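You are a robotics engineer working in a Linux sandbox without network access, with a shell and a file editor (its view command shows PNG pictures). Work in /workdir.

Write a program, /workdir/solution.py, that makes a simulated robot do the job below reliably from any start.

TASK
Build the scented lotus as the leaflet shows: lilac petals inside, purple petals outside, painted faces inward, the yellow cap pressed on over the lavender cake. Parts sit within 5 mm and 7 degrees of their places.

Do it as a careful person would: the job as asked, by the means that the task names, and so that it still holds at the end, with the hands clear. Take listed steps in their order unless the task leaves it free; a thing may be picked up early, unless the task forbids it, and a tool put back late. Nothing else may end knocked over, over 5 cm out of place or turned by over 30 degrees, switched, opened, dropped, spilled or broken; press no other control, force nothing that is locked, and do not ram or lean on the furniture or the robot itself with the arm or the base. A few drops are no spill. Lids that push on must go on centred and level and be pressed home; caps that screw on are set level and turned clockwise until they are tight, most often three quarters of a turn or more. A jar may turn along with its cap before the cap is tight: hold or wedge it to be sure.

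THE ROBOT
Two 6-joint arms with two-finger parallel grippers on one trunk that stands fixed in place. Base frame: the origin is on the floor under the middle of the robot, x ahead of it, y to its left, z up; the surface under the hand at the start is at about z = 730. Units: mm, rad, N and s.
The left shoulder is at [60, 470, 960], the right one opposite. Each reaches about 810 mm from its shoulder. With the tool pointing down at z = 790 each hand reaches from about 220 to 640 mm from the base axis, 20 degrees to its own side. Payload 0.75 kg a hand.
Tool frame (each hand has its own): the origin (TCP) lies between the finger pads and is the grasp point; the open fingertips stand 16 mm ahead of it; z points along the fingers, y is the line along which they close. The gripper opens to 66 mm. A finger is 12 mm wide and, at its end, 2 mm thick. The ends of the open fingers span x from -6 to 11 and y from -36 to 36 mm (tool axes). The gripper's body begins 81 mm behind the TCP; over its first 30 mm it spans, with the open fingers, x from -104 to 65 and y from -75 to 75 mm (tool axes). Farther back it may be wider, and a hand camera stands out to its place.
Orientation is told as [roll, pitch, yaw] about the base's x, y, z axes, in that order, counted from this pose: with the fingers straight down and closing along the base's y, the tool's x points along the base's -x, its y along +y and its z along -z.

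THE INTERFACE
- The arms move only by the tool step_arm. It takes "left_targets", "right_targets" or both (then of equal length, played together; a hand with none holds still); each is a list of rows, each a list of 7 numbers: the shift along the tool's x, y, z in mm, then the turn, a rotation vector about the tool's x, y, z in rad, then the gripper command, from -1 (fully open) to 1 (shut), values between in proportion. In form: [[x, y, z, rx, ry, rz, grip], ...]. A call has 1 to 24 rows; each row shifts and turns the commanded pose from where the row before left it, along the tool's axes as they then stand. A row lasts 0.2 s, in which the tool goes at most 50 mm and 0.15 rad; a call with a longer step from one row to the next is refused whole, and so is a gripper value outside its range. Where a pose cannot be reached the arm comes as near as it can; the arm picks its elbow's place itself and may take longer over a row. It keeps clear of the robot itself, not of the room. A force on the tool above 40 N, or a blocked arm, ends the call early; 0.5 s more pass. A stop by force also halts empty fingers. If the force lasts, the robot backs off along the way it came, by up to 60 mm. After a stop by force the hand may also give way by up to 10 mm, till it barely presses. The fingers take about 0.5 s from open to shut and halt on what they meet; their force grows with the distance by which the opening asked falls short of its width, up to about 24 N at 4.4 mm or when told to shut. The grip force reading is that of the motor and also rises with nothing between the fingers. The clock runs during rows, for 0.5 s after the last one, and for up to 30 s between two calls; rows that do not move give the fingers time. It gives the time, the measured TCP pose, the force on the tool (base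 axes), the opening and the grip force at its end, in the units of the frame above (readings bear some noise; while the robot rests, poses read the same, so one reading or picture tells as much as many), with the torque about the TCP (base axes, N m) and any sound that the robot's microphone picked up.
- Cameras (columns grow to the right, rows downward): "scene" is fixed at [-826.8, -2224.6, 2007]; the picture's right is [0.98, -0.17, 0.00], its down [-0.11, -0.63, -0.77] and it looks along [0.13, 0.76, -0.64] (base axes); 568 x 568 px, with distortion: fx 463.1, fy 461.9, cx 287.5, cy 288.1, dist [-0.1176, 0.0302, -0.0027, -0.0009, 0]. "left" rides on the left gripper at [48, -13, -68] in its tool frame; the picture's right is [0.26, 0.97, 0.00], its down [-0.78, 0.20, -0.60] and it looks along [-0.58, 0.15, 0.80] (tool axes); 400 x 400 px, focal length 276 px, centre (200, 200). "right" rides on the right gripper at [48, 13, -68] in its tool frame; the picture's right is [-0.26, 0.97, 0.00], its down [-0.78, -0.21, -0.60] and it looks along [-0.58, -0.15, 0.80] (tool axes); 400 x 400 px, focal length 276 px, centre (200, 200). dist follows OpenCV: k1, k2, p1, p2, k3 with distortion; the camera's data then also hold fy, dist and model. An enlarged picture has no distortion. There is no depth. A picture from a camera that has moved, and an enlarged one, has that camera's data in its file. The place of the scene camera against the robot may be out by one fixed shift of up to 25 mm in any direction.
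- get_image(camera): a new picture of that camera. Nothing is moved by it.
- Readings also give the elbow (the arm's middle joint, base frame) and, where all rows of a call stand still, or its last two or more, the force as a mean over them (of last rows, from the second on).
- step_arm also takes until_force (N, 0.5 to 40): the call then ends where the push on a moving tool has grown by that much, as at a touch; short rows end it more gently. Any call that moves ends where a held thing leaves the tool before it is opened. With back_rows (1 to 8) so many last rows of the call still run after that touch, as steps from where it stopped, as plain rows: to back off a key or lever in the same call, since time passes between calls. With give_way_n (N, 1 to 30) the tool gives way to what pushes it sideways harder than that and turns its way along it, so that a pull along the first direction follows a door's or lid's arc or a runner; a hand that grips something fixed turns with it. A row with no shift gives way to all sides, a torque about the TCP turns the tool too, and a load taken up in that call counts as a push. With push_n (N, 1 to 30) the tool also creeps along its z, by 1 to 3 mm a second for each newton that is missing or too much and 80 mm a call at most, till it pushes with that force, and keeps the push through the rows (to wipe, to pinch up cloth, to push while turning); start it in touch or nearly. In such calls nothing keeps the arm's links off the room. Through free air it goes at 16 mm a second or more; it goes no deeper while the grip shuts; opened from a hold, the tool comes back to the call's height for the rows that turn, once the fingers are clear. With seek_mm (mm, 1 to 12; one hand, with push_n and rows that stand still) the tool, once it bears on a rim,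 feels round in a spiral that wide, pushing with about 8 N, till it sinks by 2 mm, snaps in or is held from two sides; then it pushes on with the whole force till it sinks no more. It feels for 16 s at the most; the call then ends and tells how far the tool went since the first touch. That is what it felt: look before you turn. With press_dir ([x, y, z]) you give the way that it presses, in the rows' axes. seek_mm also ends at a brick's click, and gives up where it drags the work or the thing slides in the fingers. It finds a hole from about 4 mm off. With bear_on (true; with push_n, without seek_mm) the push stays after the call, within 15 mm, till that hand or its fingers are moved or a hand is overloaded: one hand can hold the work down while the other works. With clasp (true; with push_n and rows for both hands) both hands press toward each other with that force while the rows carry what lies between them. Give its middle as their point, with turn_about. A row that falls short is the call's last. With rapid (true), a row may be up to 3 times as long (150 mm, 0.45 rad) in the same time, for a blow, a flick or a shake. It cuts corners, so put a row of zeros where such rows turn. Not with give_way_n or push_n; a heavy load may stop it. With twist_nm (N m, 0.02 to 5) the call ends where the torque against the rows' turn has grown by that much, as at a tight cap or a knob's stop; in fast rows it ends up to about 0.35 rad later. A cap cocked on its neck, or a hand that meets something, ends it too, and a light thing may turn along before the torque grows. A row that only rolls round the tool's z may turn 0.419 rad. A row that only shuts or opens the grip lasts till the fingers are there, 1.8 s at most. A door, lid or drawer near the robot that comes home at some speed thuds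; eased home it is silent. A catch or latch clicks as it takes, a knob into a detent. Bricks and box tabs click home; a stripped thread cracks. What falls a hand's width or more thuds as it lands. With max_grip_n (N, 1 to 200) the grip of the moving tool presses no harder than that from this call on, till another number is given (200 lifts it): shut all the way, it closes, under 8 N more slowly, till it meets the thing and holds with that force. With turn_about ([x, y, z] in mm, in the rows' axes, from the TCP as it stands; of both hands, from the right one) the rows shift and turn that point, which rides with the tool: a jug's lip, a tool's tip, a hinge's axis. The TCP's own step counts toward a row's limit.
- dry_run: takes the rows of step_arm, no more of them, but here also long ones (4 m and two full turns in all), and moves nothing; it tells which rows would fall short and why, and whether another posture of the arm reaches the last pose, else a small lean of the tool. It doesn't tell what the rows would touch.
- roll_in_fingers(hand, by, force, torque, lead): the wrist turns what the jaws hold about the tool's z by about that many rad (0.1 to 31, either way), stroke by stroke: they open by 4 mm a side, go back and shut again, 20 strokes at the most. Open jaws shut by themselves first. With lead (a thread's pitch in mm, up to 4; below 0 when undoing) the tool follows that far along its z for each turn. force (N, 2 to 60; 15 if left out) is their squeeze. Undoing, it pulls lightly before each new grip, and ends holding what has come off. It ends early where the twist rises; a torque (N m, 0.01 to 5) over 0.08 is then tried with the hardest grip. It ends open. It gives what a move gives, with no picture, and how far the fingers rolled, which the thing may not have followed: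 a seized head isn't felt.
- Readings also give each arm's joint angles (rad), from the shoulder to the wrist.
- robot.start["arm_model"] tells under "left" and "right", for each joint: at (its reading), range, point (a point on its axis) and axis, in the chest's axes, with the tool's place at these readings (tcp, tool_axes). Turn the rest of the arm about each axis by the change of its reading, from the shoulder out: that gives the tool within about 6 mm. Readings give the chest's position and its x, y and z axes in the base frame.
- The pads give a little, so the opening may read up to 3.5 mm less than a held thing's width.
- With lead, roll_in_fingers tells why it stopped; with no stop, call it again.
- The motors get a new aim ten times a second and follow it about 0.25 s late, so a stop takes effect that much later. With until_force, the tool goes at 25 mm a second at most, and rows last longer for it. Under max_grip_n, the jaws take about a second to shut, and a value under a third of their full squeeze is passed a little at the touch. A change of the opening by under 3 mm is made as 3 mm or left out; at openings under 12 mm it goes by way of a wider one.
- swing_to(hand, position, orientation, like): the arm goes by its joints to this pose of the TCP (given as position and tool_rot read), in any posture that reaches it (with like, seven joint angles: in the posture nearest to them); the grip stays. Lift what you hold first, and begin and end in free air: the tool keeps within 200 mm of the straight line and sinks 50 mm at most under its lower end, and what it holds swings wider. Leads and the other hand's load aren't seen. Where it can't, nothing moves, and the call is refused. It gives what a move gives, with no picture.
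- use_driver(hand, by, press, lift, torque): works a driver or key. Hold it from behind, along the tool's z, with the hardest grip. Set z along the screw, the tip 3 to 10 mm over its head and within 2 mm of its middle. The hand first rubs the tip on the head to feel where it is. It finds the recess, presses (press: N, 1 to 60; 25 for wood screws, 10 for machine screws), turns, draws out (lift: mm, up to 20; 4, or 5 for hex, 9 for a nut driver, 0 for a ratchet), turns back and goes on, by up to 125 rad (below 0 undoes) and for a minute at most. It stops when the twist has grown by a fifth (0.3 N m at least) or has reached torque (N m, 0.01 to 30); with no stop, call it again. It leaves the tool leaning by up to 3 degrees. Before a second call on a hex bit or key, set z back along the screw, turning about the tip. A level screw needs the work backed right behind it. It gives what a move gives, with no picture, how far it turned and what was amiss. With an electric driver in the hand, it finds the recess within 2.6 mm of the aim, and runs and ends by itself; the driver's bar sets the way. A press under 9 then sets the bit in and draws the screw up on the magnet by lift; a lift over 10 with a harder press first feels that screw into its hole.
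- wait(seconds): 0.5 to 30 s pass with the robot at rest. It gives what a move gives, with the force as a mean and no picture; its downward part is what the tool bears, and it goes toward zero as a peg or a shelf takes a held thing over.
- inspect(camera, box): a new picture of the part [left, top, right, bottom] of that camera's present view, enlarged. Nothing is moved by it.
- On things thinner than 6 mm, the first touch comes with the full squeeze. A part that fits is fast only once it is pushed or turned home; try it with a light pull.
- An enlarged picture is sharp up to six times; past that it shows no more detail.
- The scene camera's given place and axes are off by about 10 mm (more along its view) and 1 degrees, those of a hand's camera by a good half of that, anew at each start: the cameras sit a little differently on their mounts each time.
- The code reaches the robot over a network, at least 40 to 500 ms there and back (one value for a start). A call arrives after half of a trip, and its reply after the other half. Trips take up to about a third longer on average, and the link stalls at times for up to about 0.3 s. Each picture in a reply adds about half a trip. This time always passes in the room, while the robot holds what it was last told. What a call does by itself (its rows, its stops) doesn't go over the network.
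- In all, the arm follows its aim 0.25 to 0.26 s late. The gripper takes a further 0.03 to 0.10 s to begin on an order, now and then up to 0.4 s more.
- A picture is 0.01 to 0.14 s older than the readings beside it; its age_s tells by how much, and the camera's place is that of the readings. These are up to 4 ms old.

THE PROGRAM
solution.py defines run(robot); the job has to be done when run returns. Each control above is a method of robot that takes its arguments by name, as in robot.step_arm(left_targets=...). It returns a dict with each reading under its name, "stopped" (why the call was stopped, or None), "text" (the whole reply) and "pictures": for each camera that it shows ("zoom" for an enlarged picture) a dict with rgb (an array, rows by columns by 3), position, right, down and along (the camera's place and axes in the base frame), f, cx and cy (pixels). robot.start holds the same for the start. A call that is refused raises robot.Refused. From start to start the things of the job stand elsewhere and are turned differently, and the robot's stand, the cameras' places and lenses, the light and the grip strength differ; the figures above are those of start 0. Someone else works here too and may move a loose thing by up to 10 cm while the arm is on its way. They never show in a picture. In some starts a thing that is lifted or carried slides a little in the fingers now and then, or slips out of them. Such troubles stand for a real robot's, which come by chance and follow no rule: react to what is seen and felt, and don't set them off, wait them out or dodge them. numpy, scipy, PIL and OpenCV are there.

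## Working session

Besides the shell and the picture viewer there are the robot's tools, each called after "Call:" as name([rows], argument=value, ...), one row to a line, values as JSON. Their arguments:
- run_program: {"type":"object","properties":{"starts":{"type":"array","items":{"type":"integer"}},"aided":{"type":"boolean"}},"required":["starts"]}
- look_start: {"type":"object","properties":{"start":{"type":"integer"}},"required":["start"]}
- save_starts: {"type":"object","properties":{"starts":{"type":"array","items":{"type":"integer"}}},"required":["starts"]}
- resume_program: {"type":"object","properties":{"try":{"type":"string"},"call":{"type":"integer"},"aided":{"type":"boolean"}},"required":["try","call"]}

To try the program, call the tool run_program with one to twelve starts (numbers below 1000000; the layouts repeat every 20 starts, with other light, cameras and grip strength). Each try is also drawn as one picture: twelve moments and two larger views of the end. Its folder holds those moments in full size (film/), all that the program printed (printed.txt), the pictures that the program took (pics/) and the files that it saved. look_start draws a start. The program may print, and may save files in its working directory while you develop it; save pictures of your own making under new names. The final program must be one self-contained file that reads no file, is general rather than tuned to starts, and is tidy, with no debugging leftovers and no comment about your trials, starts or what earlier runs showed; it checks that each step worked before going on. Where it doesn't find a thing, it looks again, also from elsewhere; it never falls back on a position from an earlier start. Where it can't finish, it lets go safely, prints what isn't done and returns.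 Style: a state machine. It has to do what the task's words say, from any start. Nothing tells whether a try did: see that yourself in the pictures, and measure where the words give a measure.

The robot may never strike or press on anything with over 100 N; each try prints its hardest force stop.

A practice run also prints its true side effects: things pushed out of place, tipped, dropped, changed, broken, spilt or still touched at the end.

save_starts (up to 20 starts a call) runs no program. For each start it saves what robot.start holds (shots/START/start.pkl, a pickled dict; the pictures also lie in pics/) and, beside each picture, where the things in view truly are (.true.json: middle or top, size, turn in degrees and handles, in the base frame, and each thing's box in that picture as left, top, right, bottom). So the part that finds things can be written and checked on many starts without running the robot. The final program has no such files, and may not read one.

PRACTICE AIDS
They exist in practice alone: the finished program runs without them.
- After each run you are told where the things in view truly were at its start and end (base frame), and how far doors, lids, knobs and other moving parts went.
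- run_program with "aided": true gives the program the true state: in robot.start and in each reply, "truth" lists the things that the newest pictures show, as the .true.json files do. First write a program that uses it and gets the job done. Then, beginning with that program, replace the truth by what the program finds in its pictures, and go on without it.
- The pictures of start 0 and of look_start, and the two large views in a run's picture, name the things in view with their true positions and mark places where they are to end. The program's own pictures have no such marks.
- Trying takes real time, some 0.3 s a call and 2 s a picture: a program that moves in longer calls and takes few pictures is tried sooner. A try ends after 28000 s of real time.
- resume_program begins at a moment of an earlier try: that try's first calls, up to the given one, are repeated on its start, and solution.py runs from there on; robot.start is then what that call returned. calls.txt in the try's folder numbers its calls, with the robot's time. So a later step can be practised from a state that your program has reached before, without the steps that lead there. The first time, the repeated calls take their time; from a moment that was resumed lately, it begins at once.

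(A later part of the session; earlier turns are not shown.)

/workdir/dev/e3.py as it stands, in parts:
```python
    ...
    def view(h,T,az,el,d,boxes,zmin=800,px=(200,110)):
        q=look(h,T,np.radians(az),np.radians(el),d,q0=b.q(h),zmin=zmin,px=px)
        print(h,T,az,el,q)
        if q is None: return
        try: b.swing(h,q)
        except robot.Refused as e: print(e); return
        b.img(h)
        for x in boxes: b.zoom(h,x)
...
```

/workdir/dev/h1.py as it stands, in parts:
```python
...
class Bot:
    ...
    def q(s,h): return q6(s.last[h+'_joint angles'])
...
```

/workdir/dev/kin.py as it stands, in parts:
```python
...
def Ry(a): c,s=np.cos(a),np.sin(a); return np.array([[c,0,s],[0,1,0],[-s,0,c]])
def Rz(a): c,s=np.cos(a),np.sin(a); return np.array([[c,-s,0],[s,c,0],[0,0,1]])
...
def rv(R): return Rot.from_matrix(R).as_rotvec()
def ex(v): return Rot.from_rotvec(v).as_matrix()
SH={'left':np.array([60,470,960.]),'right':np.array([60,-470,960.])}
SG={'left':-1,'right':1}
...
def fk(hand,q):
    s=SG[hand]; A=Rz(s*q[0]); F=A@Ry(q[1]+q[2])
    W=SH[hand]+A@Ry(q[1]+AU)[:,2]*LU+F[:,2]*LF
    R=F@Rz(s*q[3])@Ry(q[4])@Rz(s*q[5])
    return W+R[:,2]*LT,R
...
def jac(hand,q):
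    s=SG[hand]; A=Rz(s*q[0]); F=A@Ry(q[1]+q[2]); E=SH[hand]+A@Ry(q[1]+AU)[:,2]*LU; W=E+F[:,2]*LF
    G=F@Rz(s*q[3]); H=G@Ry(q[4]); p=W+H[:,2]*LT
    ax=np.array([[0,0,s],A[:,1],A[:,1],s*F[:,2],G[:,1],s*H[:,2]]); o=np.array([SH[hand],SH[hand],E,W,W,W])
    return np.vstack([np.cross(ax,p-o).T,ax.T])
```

Call:
run_program(starts=[0,1,26])

```text
start 0: the program ran to its end; ended at 112 s after 88 calls; force stops 0; side effects: none; picture: runs/006_start0/film.png
truly, at the start (base frame, mm): scent cup middle [455.0, 189.0, 752.0], turned 164.0 degrees; lavender cake middle [514.0, 219.0, 754.0], turned 73.0 degrees; lilac petal middle [308.0, 255.0, 810.0], turned -90.0 degrees; lilac petal middle [368.0, 292.0, 810.0], turned -90.0 degrees; lilac petal middle [428.0, 329.0, 810.0], turned -90.0 degrees; lilac petal middle [488.0, 366.0, 810.0], turned -90.0 degrees; lilac petal middle [548.0, 403.0, 810.0], turned -90.0 degrees; purple petal middle [301.0, -195.0, 825.0], turned -90.0 degrees; purple petal middle [361.0, -232.0, 825.0], turned -90.0 degrees; purple petal middle [421.0, -269.0, 825.0], turned -90.0 degrees; purple petal middle [481.0, -306.0, 825.0], turned -90.0 degrees; purple petal middle [541.0, -343.0, 825.0], turned -90.0 degrees; flower heart cap middle [329.0, -321.0, 754.0], turned -47.0 degrees; lotus base middle [465.0, 30.0, 764.0], turned -90.0 degrees; grey craft board middle [430.0, 30.0, 744.0], turned -90.0 degrees
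truly, at the end (base frame, mm): scent cup middle [455.0, 189.0, 752.0], turned 164.0 degrees; lavender cake middle [514.0, 219.0, 754.0], turned 73.0 degrees; lilac petal middle [308.0, 255.0, 810.0], turned -90.0 degrees; lilac petal middle [368.0, 292.0, 810.0], turned -90.0 degrees; lilac petal middle [428.0, 329.0, 810.0], turned -90.0 degrees; lilac petal middle [488.0, 366.0, 810.0], turned -90.0 degrees; lilac petal middle [548.0, 403.0, 810.0], turned -90.0 degrees; purple petal middle [301.0, -195.0, 825.0], turned -90.0 degrees; purple petal middle [361.0, -232.0, 825.0], turned -90.0 degrees; purple petal middle [421.0, -269.0, 825.0], turned -90.0 degrees; purple petal middle [481.0, -306.0, 825.0], turned -90.0 degrees; purple petal middle [541.0, -343.0, 825.0], turned -90.0 degrees; flower heart cap middle [329.0, -321.0, 754.0], turned -47.0 degrees; scented lotus leaflet middle [731.0, 67.0, 863.0], turned -87.0 degrees; lotus base middle [465.0, 30.0, 764.0], turned -90.0 degrees; grey craft board middle [430.0, 30.0, 744.0], turned -90.0 degrees
1 swing [ 300.  250. 1020.] [ 0.    -0.    -0.742] t 1.3 [301.5, 249.5, 1011.3] [0.002, 0.033, -0.731] F [5.4, -5.3, 0.5] w 65.9 0.1 None []
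2 swing [ 300. -250. 1020.] [-0.    -0.     0.742] t 2.9 [300.6, -247.6, 1011.4] [0.0, 0.031, 0.74] F [5.4, 4.2, 4.1] w 65.9 0.0 None []
11 swing [ 400.  200. 1020.] [-0.255 -0.16   0.349] t 14.5 [395.0, 201.3, 1013.9] [-0.234, -0.15, 0.338] F [-5.9, 3.7, -2.1] w 65.9 0.0 None []
12 swing [ 400. -200. 1020.] [ 0.255 -0.16  -0.349] t 16.1 [395.2, -201.9, 1012.7] [0.235, -0.146, -0.335] F [-5.3, -4.5, -1.8] w 65.9 0.0 None []
21 swing [ 500.  200. 1030.] [ 0.255 -0.16  -1.571] t 28.9 [496.9, 200.3, 1022.3] [0.239, -0.152, -1.565] F [-7.7, 4.6, -3.6] w 65.9 0.1 None []
22 swing [ 500. -200. 1030.] [-0.255 -0.16   1.571] t 31.1 [497.7, -200.6, 1021.7] [-0.237, -0.15, 1.566] F [-9.1, -5.4, -4.3] w 65.9 0.0 None []
31 swing [ 540.  170. 1000.] [ 0.    -0.45  -0.559] t 42.6 [540.0, 172.1, 997.6] [0.004, -0.437, -0.566] F [1.5, -1.5, 2.5] w 65.9 0.1 None []
32 swing [ 540. -170. 1000.] [-0.    -0.45   0.559] t 44.1 [540.1, -172.3, 996.5] [-0.004, -0.441, 0.564] F [2.5, 0.1, 3.2] w 65.9 0.1 None []
41 swing [ 600.  400. 1020.] [-0.182  0.083  1.864] t 56.4 [598.2, 397.9, 1012.4] [-0.164, 0.075, 1.86] F [-12.3, 1.4, -4.4] w 65.9 0.2 None []
42 swing [ 600. -400. 1020.] [ 0.182  0.083 -1.864] t 58.6 [598.0, -399.3, 1011.9] [0.162, 0.077, -1.859] F [-13.2, -2.1, -4.7] w 65.9 0.1 None []
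51 swing [300. 300. 990.] [ 0.    -0.6   -0.616] t 71.6 [300.3, 300.3, 984.7] [-0.004, -0.571, -0.606] F [5.2, -2.8, 1.0] w 65.9 0.1 None []
52 swing [ 300. -300.  990.] [-0.    -0.6    0.616] t 74.1 [300.7, -300.2, 984.5] [0.007, -0.578, 0.602] F [5.4, 3.2, 1.8] w 65.9 0.1 None []
61 swing [ 420.  130. 1000.] [-0.599 -0.04   0.755] t 86.1 [418.1, 134.1, 993.1] [-0.579, -0.044, 0.754] F [-5.2, 5.7, -1.9] w 65.9 0.1 None []
62 swing [ 420. -130. 1000.] [ 0.599 -0.04  -0.755] t 88.0 [418.3, -134.7, 992.3] [0.583, -0.044, -0.75] F [-5.8, -5.6, -2.8] w 65.9 0.1 None []
71 swing [560. 150. 990.] [-0.384 -0.601  0.051] t 99.8 [555.7, 150.5, 980.6] [-0.37, -0.583, 0.045] F [-6.9, 4.6, -0.5] w 65.9 0.0 None []
72 swing [ 560. -150.  990.] [ 0.384 -0.601 -0.051] t 101.4 [556.4, -151.4, 980.1] [0.366, -0.583, -0.045] F [-8.2, -5.4, -1.5] w 65.9 0.1 None []

start 1: the program ran to its end; ended at 122 s after 88 calls; force stops 0; side effects: none; picture: runs/006_start1/film.png
truly, at the start (base frame, mm): scent cup middle [314.0, 340.0, 752.0], turned -128.0 degrees; lavender cake middle [349.0, 220.0, 754.0], turned -21.0 degrees; lilac petal middle [308.0, 255.0, 810.0], turned -90.0 degrees; lilac petal middle [368.0, 292.0, 810.0], turned -90.0 degrees; lilac petal middle [428.0, 329.0, 810.0], turned -90.0 degrees; lilac petal middle [488.0, 366.0, 810.0], turned -90.0 degrees; lilac petal middle [548.0, 403.0, 810.0], turned -90.0 degrees; purple petal middle [301.0, -195.0, 825.0], turned -90.0 degrees; purple petal middle [361.0, -232.0, 825.0], turned -90.0 degrees; purple petal middle [421.0, -269.0, 825.0], turned -90.0 degrees; purple petal middle [481.0, -306.0, 825.0], turned -90.0 degrees; purple petal middle [541.0, -343.0, 825.0], turned -90.0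 degrees; flower heart cap middle [465.0, -132.0, 754.0], turned -61.0 degrees; grey craft board middle [430.0, 30.0, 744.0], turned -90.0 degrees; lotus base middle [465.0, 30.0, 764.0], turned -90.0 degrees
truly, at the end (base frame, mm): scent cup middle [314.0, 340.0, 752.0], turned -128.0 degrees; lavender cake middle [349.0, 220.0, 754.0], turned -21.0 degrees; lilac petal middle [308.0, 255.0, 810.0], turned -90.0 degrees; lilac petal middle [368.0, 292.0, 810.0], turned -90.0 degrees; lilac petal middle [428.0, 329.0, 810.0], turned -90.0 degrees; lilac petal middle [488.0, 366.0, 810.0], turned -90.0 degrees; lilac petal middle [548.0, 403.0, 810.0], turned -90.0 degrees; purple petal middle [301.0, -195.0, 825.0], turned -90.0 degrees; purple petal middle [361.0, -232.0, 825.0], turned -90.0 degrees; purple petal middle [421.0, -269.0, 825.0], turned -90.0 degrees; purple petal middle [481.0, -306.0, 825.0], turned -90.0 degrees; purple petal middle [541.0, -343.0, 825.0], turned -90.0 degrees; flower heart cap middle [465.0, -132.0, 754.0], turned -61.0 degrees; scented lotus leaflet middle [742.0, 122.0, 863.0], turned -89.0 degrees; lotus base middle [465.0, 30.0, 764.0], turned -90.0 degrees; grey craft board middle [430.0, 30.0, 744.0], turned -90.0 degrees
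1 swing [ 300.  250. 1020.] [ 0.    -0.    -0.742] t 1.2 [303.9, 249.6, 1009.2] [0.0, 0.031, -0.73] F [6.8, -5.8, -0.5] w 66.0 0.1 None []
2 swing [ 300. -250. 1020.] [-0.    -0.     0.742] t 2.9 [300.7, -248.7, 1010.6] [0.0, 0.033, 0.742] F [5.1, 4.7, 1.4] w 66.0 0.1 None []
11 swing [ 400.  200. 1020.] [-0.255 -0.16   0.349] t 16.0 [395.4, 201.5, 1014.4] [-0.236, -0.148, 0.337] F [-5.0, 4.3, -0.8] w 66.0 0.1 None []
12 swing [ 400. -200. 1020.] [ 0.255 -0.16  -0.349] t 17.7 [395.3, -201.8, 1014.1] [0.237, -0.152, -0.339] F [-5.5, -4.4, -2.3] w 66.0 0.0 None []
21 swing [ 500.  200. 1030.] [ 0.255 -0.16  -1.571] t 31.4 [498.0, 200.3, 1023.4] [0.244, -0.15, -1.569] F [-7.7, 4.8, -3.9] w 66.0 0.0 None []
22 swing [ 500. -200. 1030.] [-0.255 -0.16   1.571] t 33.7 [498.2, -199.8, 1024.2] [-0.243, -0.152, 1.566] F [-8.3, -4.4, -4.1] w 66.0 0.1 None []
31 swing [ 540.  170. 1000.] [ 0.    -0.45  -0.559] t 46.4 [540.0, 172.6, 997.4] [0.003, -0.441, -0.562] F [0.0, -1.3, 3.2] w 66.0 0.1 None []
32 swing [ 540. -170. 1000.] [-0.    -0.45   0.559] t 48.0 [539.8, -172.6, 996.8] [-0.007, -0.434, 0.565] F [1.1, -0.2, 2.6] w 66.0 0.0 None []
41 swing [ 600.  400. 1020.] [-0.182  0.083  1.864] t 61.9 [598.8, 399.0, 1013.4] [-0.169, 0.077, 1.859] F [-10.0, 1.1, -2.9] w 66.0 0.0 None []
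42 swing [ 600. -400. 1020.] [ 0.182  0.083 -1.864] t 64.3 [598.6, -398.7, 1012.6] [0.167, 0.077, -1.855] F [-10.2, -1.6, -4.3] w 66.0 0.2 None []
51 swing [300. 300. 990.] [ 0.    -0.6   -0.616] t 78.5 [300.9, 301.3, 983.0] [-0.002, -0.567, -0.611] F [5.2, -3.6, 1.5] w 66.0 0.0 None []
52 swing [ 300. -300.  990.] [-0.    -0.6    0.616] t 81.2 [300.7, -300.7, 983.7] [0.002, -0.573, 0.605] F [5.2, 3.1, 1.1] w 66.0 0.0 None []
61 swing [ 420.  130. 1000.] [-0.599 -0.04   0.755] t 94.4 [418.8, 133.4, 993.8] [-0.588, -0.044, 0.752] F [-5.4, 4.7, -2.1] w 66.0 0.0 None []
62 swing [ 420. -130. 1000.] [ 0.599 -0.04  -0.755] t 96.5 [418.7, -133.9, 994.3] [0.586, -0.045, -0.75] F [-4.6, -4.2, -0.5] w 66.0 0.0 None []
71 swing [560. 150. 990.] [-0.384 -0.601  0.051] t 109.3 [556.7, 151.1, 981.6] [-0.374, -0.585, 0.049] F [-7.7, 3.8, -1.6] w 66.0 0.1 None []
72 swing [ 560. -150.  990.] [ 0.384 -0.601 -0.051] t 111.0 [556.2, -150.3, 981.5] [0.372, -0.585, -0.047] F [-6.7, -4.9, -0.8] w 66.0 0.1 None []

start 26: the program ran to its end; ended at 144 s after 88 calls; force stops 0; side effects: none; picture: runs/006_start26/film.png
truly, at the start (base frame, mm): scent cup middle [518.0, 260.0, 752.0], turned -35.0 degrees; lavender cake middle [654.0, 215.0, 754.0], turned -48.0 degrees; lilac petal middle [408.0, 255.0, 810.0], turned -90.0 degrees; lilac petal middle [468.0, 292.0, 810.0], turned -90.0 degrees; lilac petal middle [528.0, 329.0, 810.0], turned -90.0 degrees; lilac petal middle [588.0, 366.0, 810.0], turned -90.0 degrees; lilac petal middle [648.0, 403.0, 810.0], turned -90.0 degrees; purple petal middle [401.0, -195.0, 825.0], turned -90.0 degrees; purple petal middle [461.0, -232.0, 825.0], turned -90.0 degrees; purple petal middle [521.0, -269.0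, 825.0], turned -90.0 degrees; purple petal middle [581.0, -306.0, 825.0], turned -90.0 degrees; purple petal middle [641.0, -343.0, 825.0], turned -90.0 degrees; flower heart cap middle [562.0, 186.0, 754.0], turned -30.0 degrees; grey craft board middle [530.0, 30.0, 744.0], turned -90.0 degrees; lotus base middle [565.0, 30.0, 764.0], turned -90.0 degrees
truly, at the end (base frame, mm): scent cup middle [518.0, 260.0, 752.0], turned -35.0 degrees; lavender cake middle [654.0, 215.0, 754.0], turned -48.0 degrees; lilac petal middle [408.0, 255.0, 810.0], turned -90.0 degrees; lilac petal middle [468.0, 292.0, 810.0], turned -90.0 degrees; lilac petal middle [528.0, 329.0, 810.0], turned -90.0 degrees; lilac petal middle [588.0, 366.0, 810.0], turned -90.0 degrees; lilac petal middle [648.0, 403.0, 810.0], turned -90.0 degrees; purple petal middle [401.0, -195.0, 825.0], turned -90.0 degrees; purple petal middle [461.0, -232.0, 825.0], turned -90.0 degrees; purple petal middle [521.0, -269.0, 825.0], turned -90.0 degrees; purple petal middle [581.0, -306.0, 825.0], turned -90.0 degrees; purple petal middle [641.0, -343.0, 825.0], turned -90.0 degrees; flower heart cap middle [562.0, 186.0, 754.0], turned -30.0 degrees; lotus base middle [565.0, 30.0, 764.0], turned -90.0 degrees; grey craft board middle [530.0, 30.0, 744.0], turned -90.0 degrees; scented lotus leaflet middle [851.0, 144.0, 863.0], turned -83.0 degrees
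1 swing [ 300.  250. 1020.] [ 0.    -0.    -0.742] t 1.3 [302.0, 249.9, 1011.8] [-0.002, 0.031, -0.729] F [5.5, -4.7, 1.8] w 65.9 0.0 None []
2 swing [ 300. -250. 1020.] [-0.    -0.     0.742] t 3.7 [299.9, -247.5, 1010.8] [-0.002, 0.033, 0.744] F [5.1, 5.4, 1.9] w 65.9 0.1 None []
11 swing [ 400.  200. 1020.] [-0.255 -0.16   0.349] t 19.4 [395.6, 202.4, 1013.0] [-0.231, -0.148, 0.337] F [-4.7, 4.2, -2.6] w 65.9 0.1 None []
12 swing [ 400. -200. 1020.] [ 0.255 -0.16  -0.349] t 21.4 [395.7, -201.2, 1013.9] [0.232, -0.147, -0.337] F [-4.6, -3.4, -1.5] w 65.9 0.0 None []
21 swing [ 500.  200. 1030.] [ 0.255 -0.16  -1.571] t 37.4 [498.4, 200.9, 1022.1] [0.238, -0.153, -1.564] F [-8.0, 4.6, -4.3] w 65.9 0.0 None []
22 swing [ 500. -200. 1030.] [-0.255 -0.16   1.571] t 40.0 [497.2, -200.0, 1023.0] [-0.241, -0.15, 1.564] F [-7.7, -3.6, -3.7] w 65.9 0.1 None []
31 swing [ 540.  170. 1000.] [ 0.    -0.45  -0.559] t 55.2 [540.5, 171.8, 996.4] [0.009, -0.436, -0.562] F [2.0, -0.8, 3.6] w 65.9 0.0 None []
32 swing [ 540. -170. 1000.] [-0.    -0.45   0.559] t 57.1 [540.3, -172.6, 995.2] [-0.005, -0.44, 0.564] F [1.7, 1.3, 2.5] w 65.9 0.1 None []
41 swing [ 600.  400. 1020.] [-0.182  0.083  1.864] t 73.0 [598.6, 398.9, 1012.0] [-0.164, 0.078, 1.86] F [-11.5, 2.0, -4.8] w 65.9 0.1 None []
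42 swing [ 600. -400. 1020.] [ 0.182  0.083 -1.864] t 75.5 [598.5, -398.1, 1011.6] [0.169, 0.077, -1.855] F [-8.5, -1.2, -3.5] w 65.9 0.1 None []
51 swing [300. 300. 990.] [ 0.    -0.6   -0.616] t 92.2 [300.6, 300.3, 985.0] [-0.003, -0.574, -0.606] F [5.1, -2.7, 2.8] w 65.9 0.0 None []
52 swing [ 300. -300.  990.] [-0.    -0.6    0.616] t 95.1 [300.8, -300.5, 984.4] [0.0, -0.578, 0.609] F [4.3, 2.4, 1.9] w 65.9 0.1 None []
61 swing [ 420.  130. 1000.] [-0.599 -0.04   0.755] t 111.2 [417.9, 133.4, 992.6] [-0.581, -0.038, 0.756] F [-4.9, 6.2, -2.8] w 65.9 0.1 None []
62 swing [ 420. -130. 1000.] [ 0.599 -0.04  -0.755] t 113.5 [418.4, -133.5, 992.6] [0.583, -0.042, -0.757] F [-4.4, -4.4, -2.6] w 65.9 0.1 None []
71 swing [560. 150. 990.] [-0.384 -0.601  0.051] t 128.8 [556.7, 150.9, 980.3] [-0.373, -0.581, 0.049] F [-8.6, 4.5, -2.1] w 65.9 0.0 None []
72 swing [ 560. -150.  990.] [ 0.384 -0.601 -0.051] t 130.8 [555.6, -150.5, 979.7] [0.372, -0.581, -0.047] F [-7.4, -4.1, -0.6] w 65.9 0.0 None []
```

```bash
cd /workdir; cat > tmp/fr.py <<'E'
import sys; sys.path.insert(0,'/workdir/dev')
from kin import *
import pickle
np.set_printoptions(linewidth=200,suppress=True,precision=1)
def feats(h,q):
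    s=SG[h]; J=jac(h,q); p,R=fk(h,q)
    # gravity levers: upper arm, forearm, hand
    a=np.sin(q[1]+AU); f=np.sin(q[1]+q[2])
    A=Rz(s*q[0]); hz=R[:,2]
    lev=lambda j,v: np.cross(v,[0,0,-1])@J[3:,j]
    return [np.array([1.]),np.array([1,a,f,lev(1,hz)]),np.array([1,f,lev(2,hz)]),np.array([1,lev(3,hz)]),np.array([1,lev(4,hz),lev(4,R[:,0])]),np.array([1,lev(5,R[:,0])])]
for st in (0,1,26):
    D=pickle.load(open(f'/workdir/runs/006_start{st}/fr.pkl','rb'))
    print('start',st,'drift on wait',np.abs([1000*(d[5]-d[2]) for d in D if d[4]==0]).mean(0))
    for h in SH:
        E=[d for d in D if d[0]==h and d[4]>0]
        for j in range(6):
            out=[]
            for sg in (1,-1):
                X=np.array([feats(h,d[2])[j] for d in E if d[3][j]==sg]); y=np.array([1000*(d[1]-d[2])[j] for d in E if d[3][j]==sg])
                c=np.linalg.lstsq(X,y,rcond=None)[0]; r=y-X@c
                k=np.array([d[4]%2 for d in E if d[3][j]==sg])
                out.append('%s sd %.1f fast-slow %.1f'%(c,r.std(),r[k==1].mean()-r[k==0].mean()))
            if st==0 or h=='left': print(h,j,*out,sep='  |  ')
E
python3 tmp/fr.py
```

```text
start 0 drift on wait [0.2 0.7 1.5 0.8 1.1 1. ]
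left  |  0  |  [2.6] sd 2.6 fast-slow 0.5  |  [-2.7] sd 2.7 fast-slow -0.6
left  |  1  |  [ 23.4  -8.8 -20.9  -0.1] sd 2.7 fast-slow -1.7  |  [ 42.5 -24.9 -69.1 -10.8] sd 2.6 fast-slow 0.5
left  |  2  |  [-13.9  14.6   1.9] sd 4.6 fast-slow -0.8  |  [-62.9  46.2   5.1] sd 5.1 fast-slow -0.2
left  |  3  |  [ 7.  90.4] sd 3.8 fast-slow 0.9  |  [-11.2 162.1] sd 3.9 fast-slow -1.1
left  |  4  |  [1.5 7.7 0.5] sd 4.0 fast-slow -1.4  |  [ -3.6 -10.   -0.4] sd 2.8 fast-slow 2.6
left  |  5  |  [ 2.3 -6.3] sd 4.6 fast-slow -1.1  |  [-1.3 -0.9] sd 6.2 fast-slow 0.4
right  |  0  |  [2.4] sd 1.7 fast-slow -0.2  |  [-2.] sd 1.8 fast-slow 1.2
right  |  1  |  [-7.2 -9.5  9.9 -4.2] sd 2.4 fast-slow -0.1  |  [  80.4  -24.7 -107.5  -11.7] sd 2.4 fast-slow 1.2
right  |  2  |  [-10.6  13.4   2.8] sd 3.7 fast-slow -0.4  |  [-65.5  47.9   8.6] sd 4.0 fast-slow -0.6
right  |  3  |  [ 5.7 50. ] sd 3.0 fast-slow -0.8  |  [-8.3 99.2] sd 3.3 fast-slow 0.1
right  |  4  |  [ 4.3 -4.8  1.2] sd 3.1 fast-slow -1.2  |  [-2.9 -9.2  2.8] sd 3.8 fast-slow 0.7
right  |  5  |  [ 5.2 -2.7] sd 3.3 fast-slow -1.1  |  [-2.8 -2.8] sd 4.8 fast-slow 1.4
start 1 drift on wait [0.3 1.3 1.3 1.6 1.1 0.8]
left  |  0  |  [3.6] sd 1.5 fast-slow -0.6  |  [-2.9] sd 1.9 fast-slow 0.4
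left  |  1  |  [-8.2 -7.8 11.4 -2.5] sd 2.0 fast-slow -0.8  |  [-40.6 -26.6  10.9  -3.1] sd 2.8 fast-slow 0.8
left  |  2  |  [ 90.9 -94.8  -0.5] sd 4.3 fast-slow -0.1  |  [-58.8  45.8   2.4] sd 4.3 fast-slow 0.2
left  |  3  |  [  7.9 103.3] sd 3.3 fast-slow 0.7  |  [ -8.9 105.1] sd 2.6 fast-slow 0.9
left  |  4  |  [ 5.3 -7.3  0.1] sd 3.1 fast-slow -1.8  |  [-5.2 -7.5 -2. ] sd 4.1 fast-slow 1.1
left  |  5  |  [ 6.  -0.4] sd 4.0 fast-slow -1.5  |  [-2.6  1.2] sd 3.8 fast-slow 1.8
start 26 drift on wait [0.4 0.5 1.9 1.1 1.3 1.1]
left  |  0  |  [2.2] sd 2.1 fast-slow -0.7  |  [-2.3] sd 2.1 fast-slow 0.3
left  |  1  |  [-54.3  -8.7  56.7   0.9] sd 1.5 fast-slow 0.1  |  [ -6.  -25.3 -19.   -7. ] sd 1.6 fast-slow 0.5
left  |  2  |  [ 66.4 -68.4   3. ] sd 2.2 fast-slow -1.3  |  [ 21.7 -39.7   1.9] sd 3.1 fast-slow -0.9
left  |  3  |  [ 4.5 10.4] sd 3.4 fast-slow 0.1  |  [ -8.8 110.7] sd 2.8 fast-slow -0.9
left  |  4  |  [ 8.1 -4.8  2.9] sd 2.6 fast-slow -0.0  |  [-4.5 -6.2  0.5] sd 2.8 fast-slow 2.8
left  |  5  |  [ 4.5 -3.6] sd 4.3 fast-slow -0.4  |  [-3.4 -3. ] sd 4.1 fast-slow -2.3
```

```bash
cd /workdir; cat > tmp/t.py <<'E'
import sys; sys.path.insert(0,'/workdir/dev')
from kin import *
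import pickle
np.set_printoptions(linewidth=200,suppress=True,precision=2)
D=pickle.load(open(f'/workdir/runs/006_start0/fr.pkl','rb'))
E=[d for d in D if d[0]=='left']
for d in E[8:32]+E[56:]:
    print(d[4],d[2],' '.join('%s%4d '%('+' if s>0 else '-',e) for s,e in zip(d[3],1000*(d[1]-d[2]))), (1000*(d[5]-d[2])).round() if d[4]==0 else '')
E
python3 tmp/t.py
```

```text
0 [0.65 0.07 1.7  0.05 1.08 1.04] -  -1  - -34  +   2  +  -1  -  -6  +  12  [0. 0. 1. 0. 0. 0.]
1 [0.65 0.06 1.7  0.06 1.06 1.06] -  -2  - -35  +   4  +   4  -  -6  +   4  
2 [ 0.69  0.1   1.63 -0.04  1.17  0.95] +   5  +  -2  - -14  -  -5  +   1  -  -2  
3 [ 0.69  0.11  1.62 -0.06  1.18  0.94] +   3  +  -6  - -10  -  -4  +   0  -  -3  
4 [0.65 0.07 1.69 0.05 1.08 1.05] -  -2  - -38  +   6  +   0  -  -9  +   3  
5 [0.65 0.06 1.7  0.06 1.07 1.06] -  -4  - -37  +   4  +   4  -  -7  +   0  
6 [ 0.69  0.09  1.64 -0.04  1.17  0.96] +   2  +   1  - -19  -  -6  +   4  -  -7  
7 [ 0.69  0.1   1.62 -0.06  1.18  0.94] +   1  +  -1  - -13  -  -3  +   0  -  -4  
0 [ 0.57  0.35  1.27  0.04  1.22 -1.05] +   1  - -35  +   0  +   6  -  -6  -  -3  [2. 0. 0. 0. 0. 0.]
1 [ 0.57  0.35  1.28  0.06  1.21 -1.06] +   1  - -42  +  -2  +   6  -  -2  -   0  
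2 [ 0.53  0.37  1.22 -0.05  1.31 -0.96] -  -3  +   1  - -25  -  -2  +   8  +   8  
3 [ 0.53  0.39  1.2  -0.07  1.32 -0.94] -  -5  +  -2  - -18  -   2  +   3  +   0  
4 [ 0.57  0.35  1.27  0.04  1.22 -1.04] +   3  - -41  +   0  +   6  -  -6  -  -5  
5 [ 0.57  0.35  1.28  0.06  1.21 -1.06] +   6  - -42  +  -2  +   0  -  -6  -  -1  
6 [ 0.53  0.38  1.21 -0.05  1.31 -0.95] -  -1  +  -3  - -17  -  -2  +   6  +   5  
7 [ 0.53  0.39  1.2  -0.06  1.33 -0.94] -  -3  +  -3  - -13  -   0  +   2  +   1  
0 [ 0.58  0.47  1.21 -0.05  0.99 -0.04] +   2  +  -2  - -19  -   0  -  -5  -  -5  [ 0.  0. -2. -1. -2.  0.]
1 [ 0.58  0.47  1.2  -0.06  0.97 -0.07] +   5  +   0  - -20  -  -4  -  -4  -   5  
2 [0.54 0.45 1.26 0.05 1.08 0.04] -   0  - -46  +   4  +   3  +  -1  +   7  
3 [0.54 0.44 1.28 0.05 1.09 0.06] -  -4  - -41  +  -6  +   8  +   6  +   0  
4 [ 0.58  0.47  1.2  -0.04  0.99 -0.05] +   2  +  -4  - -16  -  -5  -  -7  -   0  
5 [ 0.58  0.48  1.2  -0.06  0.97 -0.06] +   2  +  -1  - -20  -  -3  -  -4  -  -4  
6 [0.54 0.45 1.26 0.05 1.08 0.05] -  -4  - -46  +   4  +   1  +   0  +   0  
7 [0.54 0.44 1.28 0.06 1.09 0.06] -  -2  - -45  +   0  +   1  +   5  +   3  
0 [0.59 0.44 1.45 0.04 0.68 0.46] +   1  +  -2  +  -6  +   6  +   8  -  -6  [0. 0. 2. 0. 2. 0.]
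1 [0.59 0.45 1.46 0.07 0.69 0.43] +   2  +  -1  +  -8  +  -2  +   8  -   4  
2 [ 0.55  0.43  1.36 -0.05  0.6   0.55] -  -2  - -52  -  -4  -   1  - -14  +   1  
3 [ 0.54  0.41  1.36 -0.05  0.58  0.55] -   1  - -46  - -12  -  -8  - -10  +  10  
4 [0.58 0.44 1.45 0.05 0.68 0.45] +   4  +   0  +  -8  +  -1  +  12  -   4  
5 [0.59 0.45 1.45 0.06 0.7  0.43] +   2  +  -4  +   1  +   0  +   0  -   2  
6 [ 0.55  0.42  1.37 -0.04  0.6   0.54] -   1  - -47  -  -9  -  -4  - -11  +   6  
7 [ 0.55  0.41  1.36 -0.05  0.59  0.56] -  -1  - -44  - -12  -  -8  - -11  +   7  
```

```bash
cd /workdir; cat > tmp/t.py <<'E'
import sys; sys.path.insert(0,'/workdir/dev')
from kin import *
import pickle
np.set_printoptions(linewidth=200,suppress=True,precision=1)
D=sum([pickle.load(open(f'/workdir/runs/006_start{s}/fr.pkl','rb')) for s in (0,1,26)],[])
def feats(h,q):
    J=jac(h,q); p,R=fk(h,q); a=np.sin(q[1]+AU); f=np.sin(q[1]+q[2])
    lev=lambda j,v: np.cross(v,[0,0,-1])@J[3:,j]
    z=R[:,2]
    return [[1.],[1,a,lev(1,z)],[1,lev(2,z)],[1,lev(3,z)],[1,lev(4,z)],[1.]]
E=[d for d in D if d[4]>0]
for j in range(6):
    for sg in (1,-1):
        X=np.array([feats(d[0],d[2])[j] for d in E if d[3][j]==sg]); y=np.array([1000*(d[1]-d[2])[j] for d in E if d[3][j]==sg])
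        c=np.linalg.lstsq(X,y,rcond=None)[0]; print(j,sg,c,(y-X@c).std().round(1))
E
python3 tmp/t.py; python3 - <<'E'
import pickle,cv2,numpy as np
V=pickle.load(open('/workdir/tmp/V.pkl','rb'))
def crop(v,x,y,s,g=1.8):
    a=V[v]['rgb'][y:y+s,x:x+s]; a=cv2.resize(a,(530,530),interpolation=cv2.INTER_CUBIC); return np.clip(a*g,0,255).astype(np.uint8)
a=np.vstack([np.hstack([crop(10,290,0,260),crop(9,270,290,240),crop(6,230,200,270)]),np.hstack([crop(9,0,0,300),crop(6,280,440,200),crop(1,250,140,220)])])
cv2.imwrite('/workdir/tmp/m.png',a[:,:,::-1])
E
```

```text
0 1 [2.9] 1.9
0 -1 [-2.7] 2.2
1 1 [ 2.5 -9.  -2.5] 2.4
1 -1 [-26.5 -27.1  -5.1] 3.0
2 1 [-0.5  4.1] 4.0
2 -1 [-16.    2.4] 4.6
3 1 [ 6.2 66.1] 3.3
3 -1 [-7.2 84.2] 3.6
4 1 [ 4.5 -4. ] 3.5
4 -1 [-4.3 -7.2] 3.7
5 1 [4.9] 4.3
5 -1 [-2.9] 4.8
```

View /workdir/tmp/m.png

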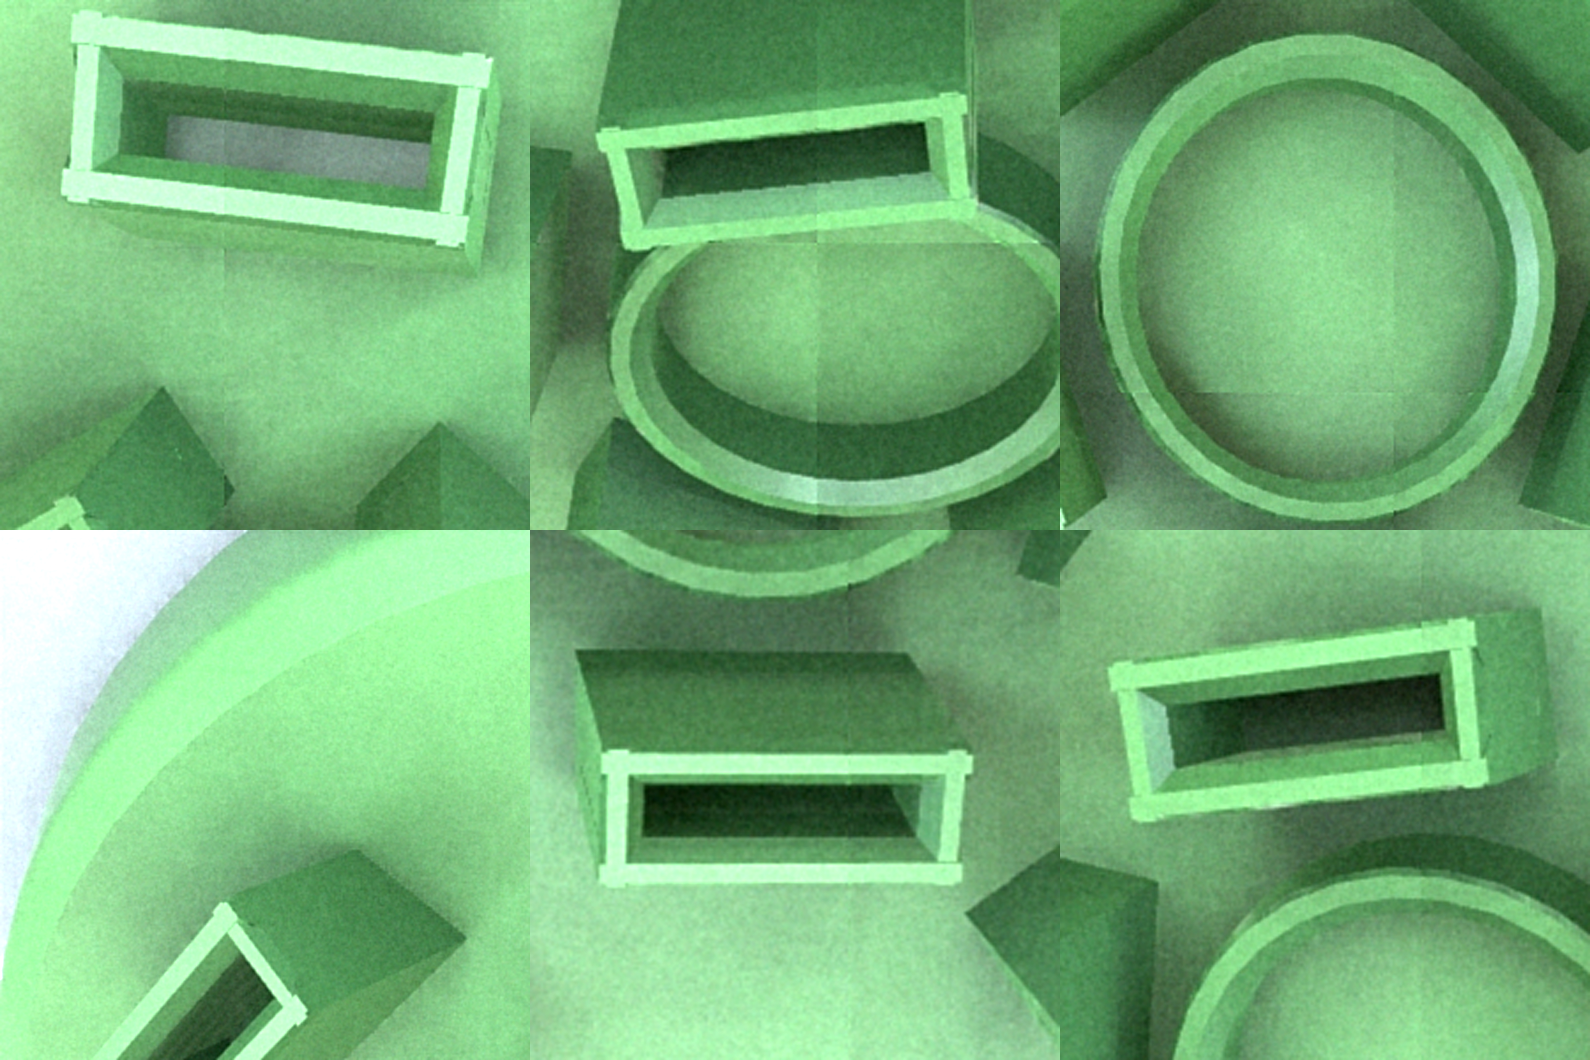

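```bash
cd /workdir/dev; cat > vis0.py <<'E'
import cv2
from kin import *
class View:
    def __init__(s,P):
        s.rgb=P['rgb']; s.f=P['f']; s.c=np.array([P['cx'],P['cy']])-0.5
        u,_,v=np.linalg.svd(np.array([P['right'],P['down'],P['along']]).T); s.C=u@v; s.pos=np.array(P['position'])
        a=s.rgb.astype(np.float32); r,g,b=a[...,0],a[...,1],a[...,2]
        s.im=cv2.GaussianBlur(np.dstack([0.3*r+0.5*g+0.2*b,0.7*(g-0.5*(r+b)),0.4*(r-b)]),(0,0),0.8)
    def proj(s,Y): return Y[...,:2]/Y[...,2:]*s.f+s.c
def seg(a,b,n1,n2,kind,bright=None,step=2.0,trim=0.8,n=None):
    a,b=np.asarray(a,float),np.asarray(b,float); L=np.linalg.norm(b-a); t=(b-a)/L
    n=n or max(1,int((L-2*trim)/step)); P=a+np.outer(trim+(np.arange(n)+.5)/n*(L-2*trim),t)
    return np.hstack([P,np.tile(np.r_[t,n1,n2,np.zeros(3) if bright is None else bright,kind],(n,1))])
def circ(r,z,n1,n2,kind,bright=(0,0),n=60):
    a=(np.arange(n)+.5)*2*np.pi/n; e=np.c_[np.cos(a),np.sin(a),0*a]; Z=np.array([0,0,1.]); v=lambda m: m[0]*e+m[1]*Z
    return np.hstack([v((r,z)),np.cross(Z,e),v(n1),v(n2),v(bright),np.full((n,1),kind)])
def moved(E,R,t):
    E=E.copy(); E[:,:15]=(E[:,:15].reshape(-1,5,3)@R.T).reshape(-1,15); E[:,:3]+=t; return E
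PAR=dict(ri=40.5,zi=49.2,ti=10.,ro=74.5,zo=46.7,to=35.,W0=14.1,D0=5.1,W1=12.6,D1=3.6,W2=11.,D2=2.1,c=3.,W3=14.,D3=5.,zd=20.,zr=34.,r0=25.,r1=23.2,r2=21.6,cr=2.5,r3=24.8,zc=15.,Rt=87.,zb=0.)
def socket(p,k):
    r,z,t=(p['ri'],p['zi'],p['ti']) if k%2==0 else (p['ro'],p['zo'],p['to'])
    A=Rz(np.radians(36*k)); return A@Ry(np.radians(t)),A@[r,0,z]
def base_model(p):
    E=[]; solids=[]; Z=np.array([0,0,1.])
    for k in range(10):
        M,c=socket(p,k); e=[]
        for ax,sg in ((0,1),(0,-1),(1,1),(1,-1)):
            o=np.eye(3)[ax]*sg; t=np.eye(3)[1-ax]; ch=-o*.88+Z*.47; n=8 if ax==0 else 3
            def line(i,z):
                h=(p['D%d'%i],p['W%d'%i]); return o*h[ax]-t*h[1-ax]+Z*z,o*h[ax]+t*h[1-ax]+Z*z
            e+=[seg(*line(0,0),Z,o,0,-o,n=n,trim=1.8),seg(*line(1,0),Z,ch,0,o,n=n),seg(*line(2,-p['c']),ch,ch,2,o,n=n-(ax==1))]
            up=M[2]; drop=lambda x: x-Z*((c[2]+x@up-p['zd'])/up[2])
            a,b=line(3,-4); e.append(seg(drop(a),drop(b),o,up,1,n=n))
            if ax==0:
                e+=[seg(a,drop(a),o,-t,0,n=7),seg(b,drop(b),o,t,0,n=7)]
        E.append(moved(np.vstack(e),M,c))
        solids.append((M,c,np.array([-p['D3']+.3,-p['W3']+.3,-45]),np.array([p['D3']-.3,p['W3']-.3,-.3])))
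    E+=[circ(p['r0'],p['zr'],(0,1),(1,0),0,(-1,0),48),circ(p['r1'],p['zr'],(0,1),(-.8,.6),0,(1,0),48),circ(p['r2'],p['zr']-p['cr'],(-.8,.6),(-.8,.6),3,(1,0),48),
        circ(p['r2'],p['zd'],(-1,0),(0,1),1,(-1,0),48),circ(p['r3'],p['zd'],(1,0),(0,1),1,(1,0),48),
        circ(92,p['zb'],(1,0),(1,0),0,n=140),circ(92,p['zc'],(1,0),(.7,.7),0,n=140),circ(p['Rt'],p['zd'],(0,1),(.7,.7),0,n=140)]
    return np.vstack(E),solids
def visible(E,solids,eye):
    d=eye-E[:,:3]; L=np.linalg.norm(d,axis=1); d/=L[:,None]
    f1=(E[:,6:9]*d).sum(1); f2=(E[:,9:12]*d).sum(1); kind=E[:,15]
    ok=np.where(kind==1,np.minimum(f1,f2),np.maximum(f1,f2))>0.08
    skip=np.where(kind==2,6.,0.3)
    for M,c,lo,hi in solids:
        o=(E[:,:3]-c)@M; v=d@M+1e-9; a=(lo-o)/v; b=(hi-o)/v
        t0=np.minimum(a,b).max(1); t1=np.maximum(a,b).min(1)
        ok&=~((t0<t1)&(t1>skip)&(t0<L))
    return ok
def find(view,E,R,t,K):
    """E in object frame; (R,t) object->camera. returns index, u, n, cand offsets, strengths"""
    Y=E[:,:3]@R.T+t; u=view.proj(Y); tg=view.proj(Y+0.3*E[:,3:6]@R.T)-u; ln=np.linalg.norm(tg,axis=1); tg/=ln[:,None]+1e-9
    H,W=view.im.shape[:2]
    i=np.nonzero((u>3).all(1)&(u[:,0]<W-4)&(u[:,1]<H-4)&(Y[:,2]>20)&(ln>0.06*view.f/Y[:,2]))[0]
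    if len(i)==0: return None
    u,tg,Y=u[i],tg[i],Y[i]; n=np.c_[-tg[:,1],tg[:,0]]
    pol=((view.proj(Y+0.3*E[i,12:15]@R.T)-u)*n).sum(1); pol=np.sign(pol)*(np.abs(pol)>1e-6)
    k=np.arange(-K-2,K+3); prof=0; sp=np.clip(0.5*ln[i]/0.3,0.7,3)[:,None]
    for a in (-1.5,-.5,.5,1.5):
        m=((u+a*sp*tg)[:,None]+k[None,:,None]*n[:,None]).astype(np.float32)
        prof=prof+cv2.remap(view.im,m[...,0],m[...,1],cv2.INTER_LINEAR,borderMode=cv2.BORDER_REPLICATE)/4
    g=(prof[:,2:]-prof[:,:-2])/2; S=np.linalg.norm(g,axis=2)
    S=S*np.where(pol[:,None]*g[...,0]<0,0.4,1)
    a,b,c=S[:,:-2],S[:,1:-1],S[:,2:]; pk=(b>a)&(b>=c)
    off=np.arange(-K,K+1)+np.where(pk,0.5*(a-c)/(a-2*b+c-1e-9),0)
    st=np.where(pk,b,0); top=np.argsort(-st,1)[:,:5]
    return i,u,n,np.take_along_axis(off,top,1),np.take_along_axis(st,top,1)
def assign(off,st,pred,sig):
    q=st**2/(st**2+2.0**2); w=q*np.exp(-0.5*((off-pred[:,None])/sig)**2); tot=w.sum(1)
    return (w*off).sum(1)/(tot+1e-12),tot/(tot+0.15)*np.sqrt(q.max(1))
def track(views,E,solids,R,t,sigs,prior=(10,0.05)):
    R0_,t0_=R,t
    for sig in sigs:
        Ev=E[visible(E,solids,-R.T@t)]; data=[]
        for v in views:
            s=max(sig*v.f/np.linalg.norm(t),0.7)
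            m=find(v,Ev,R,t,int(2.5*s+2))
            if m is None: continue
            i,u,n,off,st=m; X=Ev[i,:3]@R.T; Y=X+t
            G=np.c_[n,-(n*Y[:,:2]).sum(1)/Y[:,2]]*(v.f/Y[:,2:]); data.append((np.c_[G,np.cross(X,G)],off,st,s))
        x=np.zeros(6); x0=np.r_[t0_-t,rv(R0_@R.T)]; Pi=np.diag([prior[0]**-2]*3+[prior[1]**-2]*3)
        for it in range(5):
            H=Pi.copy(); b=Pi@x0; ws=[]
            for J,off,st,s in data:
                y,w=assign(off,st,J@x,s); ws.append(w); w=w/s**2*0.25; H+=J.T@(J*w[:,None]); b+=J.T@(w*y)
            x=np.linalg.solve(H,b)
        t=t+x[:3]; R=ex(x[3:])@R
    return R,t,np.concatenate(ws).mean()
def draw(view,E,solids,R,t,z=2,gain=1.6):
    im=cv2.resize(np.clip(view.rgb*gain,0,255).astype(np.uint8),None,fx=z,fy=z,interpolation=cv2.INTER_CUBIC)
    Ev=E[visible(E,solids,-R.T@t)]
    for u in (view.proj(Ev[:,:3]@R.T+t)+.5)*z-.5: cv2.circle(im,tuple((u*16).astype(int)),16,(255,0,0),-1,cv2.LINE_AA,4)
    return im
E
cat > ../tmp/fit.py <<'E'
import sys; sys.path.insert(0,'/workdir/dev')
from vis0 import *
import pickle,time
from scipy.optimize import least_squares
np.set_printoptions(linewidth=200,suppress=True,precision=2)
VP=pickle.load(open('/workdir/tmp/V.pkl','rb')); V=[View(P) for P in VP]; W=[View(P['base']) for P in VP]
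B=np.array([465,30,739.]); p=dict(PAR)
E,S=base_model(p); T=[]
for v,w in zip(V,W):
    C=ex([0,-.05,-.037])@v.C; pos=v.pos+[-2.5,-7.5,-8]
    R,t,q=track([w],E,S,C.T,C.T@(B-pos),[6,5,4,3,2,1.5,1])
    R,t,q=track([v],E,S,R,t,[1.5,1,.7,.5]); T.append((R,t)); print(q,(B-R.T@t-v.pos),np.degrees(rv(R.T@v.C.T)))
keys=list(p)
for rnd,sig in enumerate([1.2,1,.7,.5,.4,.3,.25,.25,.2]):
    E,S=base_model(p); J0=[]
    for k in keys: pp=dict(p); pp[k]+=0.01; J0.append((base_model(pp)[0][:,:3]-E[:,:3])/0.01)
    J0=np.stack(J0,2); nk=len(keys); N=nk+6*len(V); H=np.eye(N)*1e-3; b=np.zeros(N); rr=[]
    for a,(v,(R,t)) in enumerate(zip(V,T)):
        vi=np.nonzero(visible(E,S,-R.T@t))[0]; s=max(.7,sig*v.f/np.linalg.norm(t))
        i,u,n,off,st=find(v,E[vi],R,t,int(2.5*s+2)); i=vi[i]; X=E[i,:3]@R.T; Y=X+t
        G=np.c_[n,-(n*Y[:,:2]).sum(1)/Y[:,2]]*(v.f/Y[:,2:])
        J=np.zeros((len(i),N)); J[:,:nk]=np.einsum('ni,nik->nk',G@R,J0[i]); J[:,nk+6*a:nk+6*a+6]=np.c_[G,np.cross(X,G)]
        y,w=assign(off,st,np.zeros(len(i)),s); H+=J.T@(J*w[:,None]); b+=J.T@(w*y); rr.append((w.mean(),np.sqrt((w*y*y).sum()/w.sum())))
    H[keys.index('zb'),keys.index('zb')]+=1e6
    x=np.linalg.solve(H,b)*1.3
    for k,d in zip(keys,x): p[k]+=d
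    T=[(ex(x[nk+6*a+3:nk+6*a+6])@R,t+x[nk+6*a:nk+6*a+3]) for a,(R,t) in enumerate(T)]
    print(sig,np.mean(rr,0))
print({k:round(float(v),2) for k,v in p.items()})
E,S=base_model(p)
for v,(R,t) in zip(V,T): print((B-R.T@t-v.pos),np.degrees(rv(R.T@v.C.T)))
pickle.dump((p,T),open('/workdir/tmp/fit.pkl','wb'))
cv2.imwrite('/workdir/tmp/m.png',draw(V[9],E,S,*T[9])[:,:,::-1])
E
python3 ../tmp/fit.py
```

```text
0.6566629735202475 [ -1.19  -5.05 -11.46] [-0.56 -2.99 -1.68]
0.6614713675464411 [-1.78 -4.52 -9.87] [-0.28 -2.52 -1.59]
0.6804848371376553 [-1.87 -3.7  -9.57] [-0.41 -2.2  -1.45]
0.6495654430835814 [ 0.46 -7.28 -8.54] [-0.59 -2.65 -1.86]
0.6694583106875287 [-0.71 -8.87 -7.19] [-0.16 -2.46 -1.69]
0.6903769542388898 [ -4.56 -10.28  -5.76] [ 0.28 -2.83 -1.55]
0.6900595022974993 [ 1.42 -7.61 -7.03] [-0.49 -0.85 -2.51]
0.6918047176048517 [-1.53 -7.47 -6.34] [-0.48 -1.35 -2.24]
0.7041388501852491 [-7.05 -7.33 -5.66] [-0.22 -2.98 -1.58]
0.6493087498655963 [ 1.19 -7.17 -8.  ] [-0.66 -2.86 -2.04]
0.6552747474090834 [-1.47 -4.17 -9.56] [-0.8  -2.56 -2.48]
1.2 [0.81 1.52]
1 [0.8  1.23]
0.7 [0.76 1.11]
0.5 [0.72 1.01]
0.4 [0.69 0.93]
0.3 [0.65 0.83]
0.25 [0.63 0.74]
0.25 [0.65 0.68]
0.2 [0.62 0.55]
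{'ri': 41.42, 'zi': 67.65, 'ti': 11.64, 'ro': 76.29, 'zo': 65.11, 'to': 33.43, 'W0': 14.3, 'D0': 5.49, 'W1': 12.71, 'D1': 3.79, 'W2': 11.13, 'D2': 2.28, 'c': 1.94, 'W3': 14.78, 'D3': 5.76, 'zd': 41.26, 'zr': 53.37, 'r0': 25.03, 'r1': 23.08, 'r2': 21.12, 'cr': 2.15, 'r3': 24.78, 'zc': 36.67, 'Rt': 88.92, 'zb': -0.0}
[-3.64 -3.67 11.11] [-0.56 -3.02 -1.69]
[-5.25 -4.51 11.64] [-0.29 -2.96 -1.6 ]
[-5.83 -4.54 11.79] [-0.31 -2.89 -1.51]
[-1.21 -4.58 13.47] [-0.62 -2.68 -1.86]
[-1.17 -6.09 14.78] [-0.32 -2.55 -1.63]
[-2.39 -7.7  15.73] [-0.15 -2.38 -1.54]
[-1.07 -7.39 15.48] [-0.42 -1.4  -2.5 ]
[-2.32 -7.36 15.96] [-0.52 -1.57 -2.22]
[-4.92 -7.53 16.27] [-0.19 -2.52 -1.56]
[-1.95 -4.39 13.35] [-0.69 -2.97 -2.02]
[-5.06 -4.01 12.12] [-0.66 -2.65 -2.46]
```

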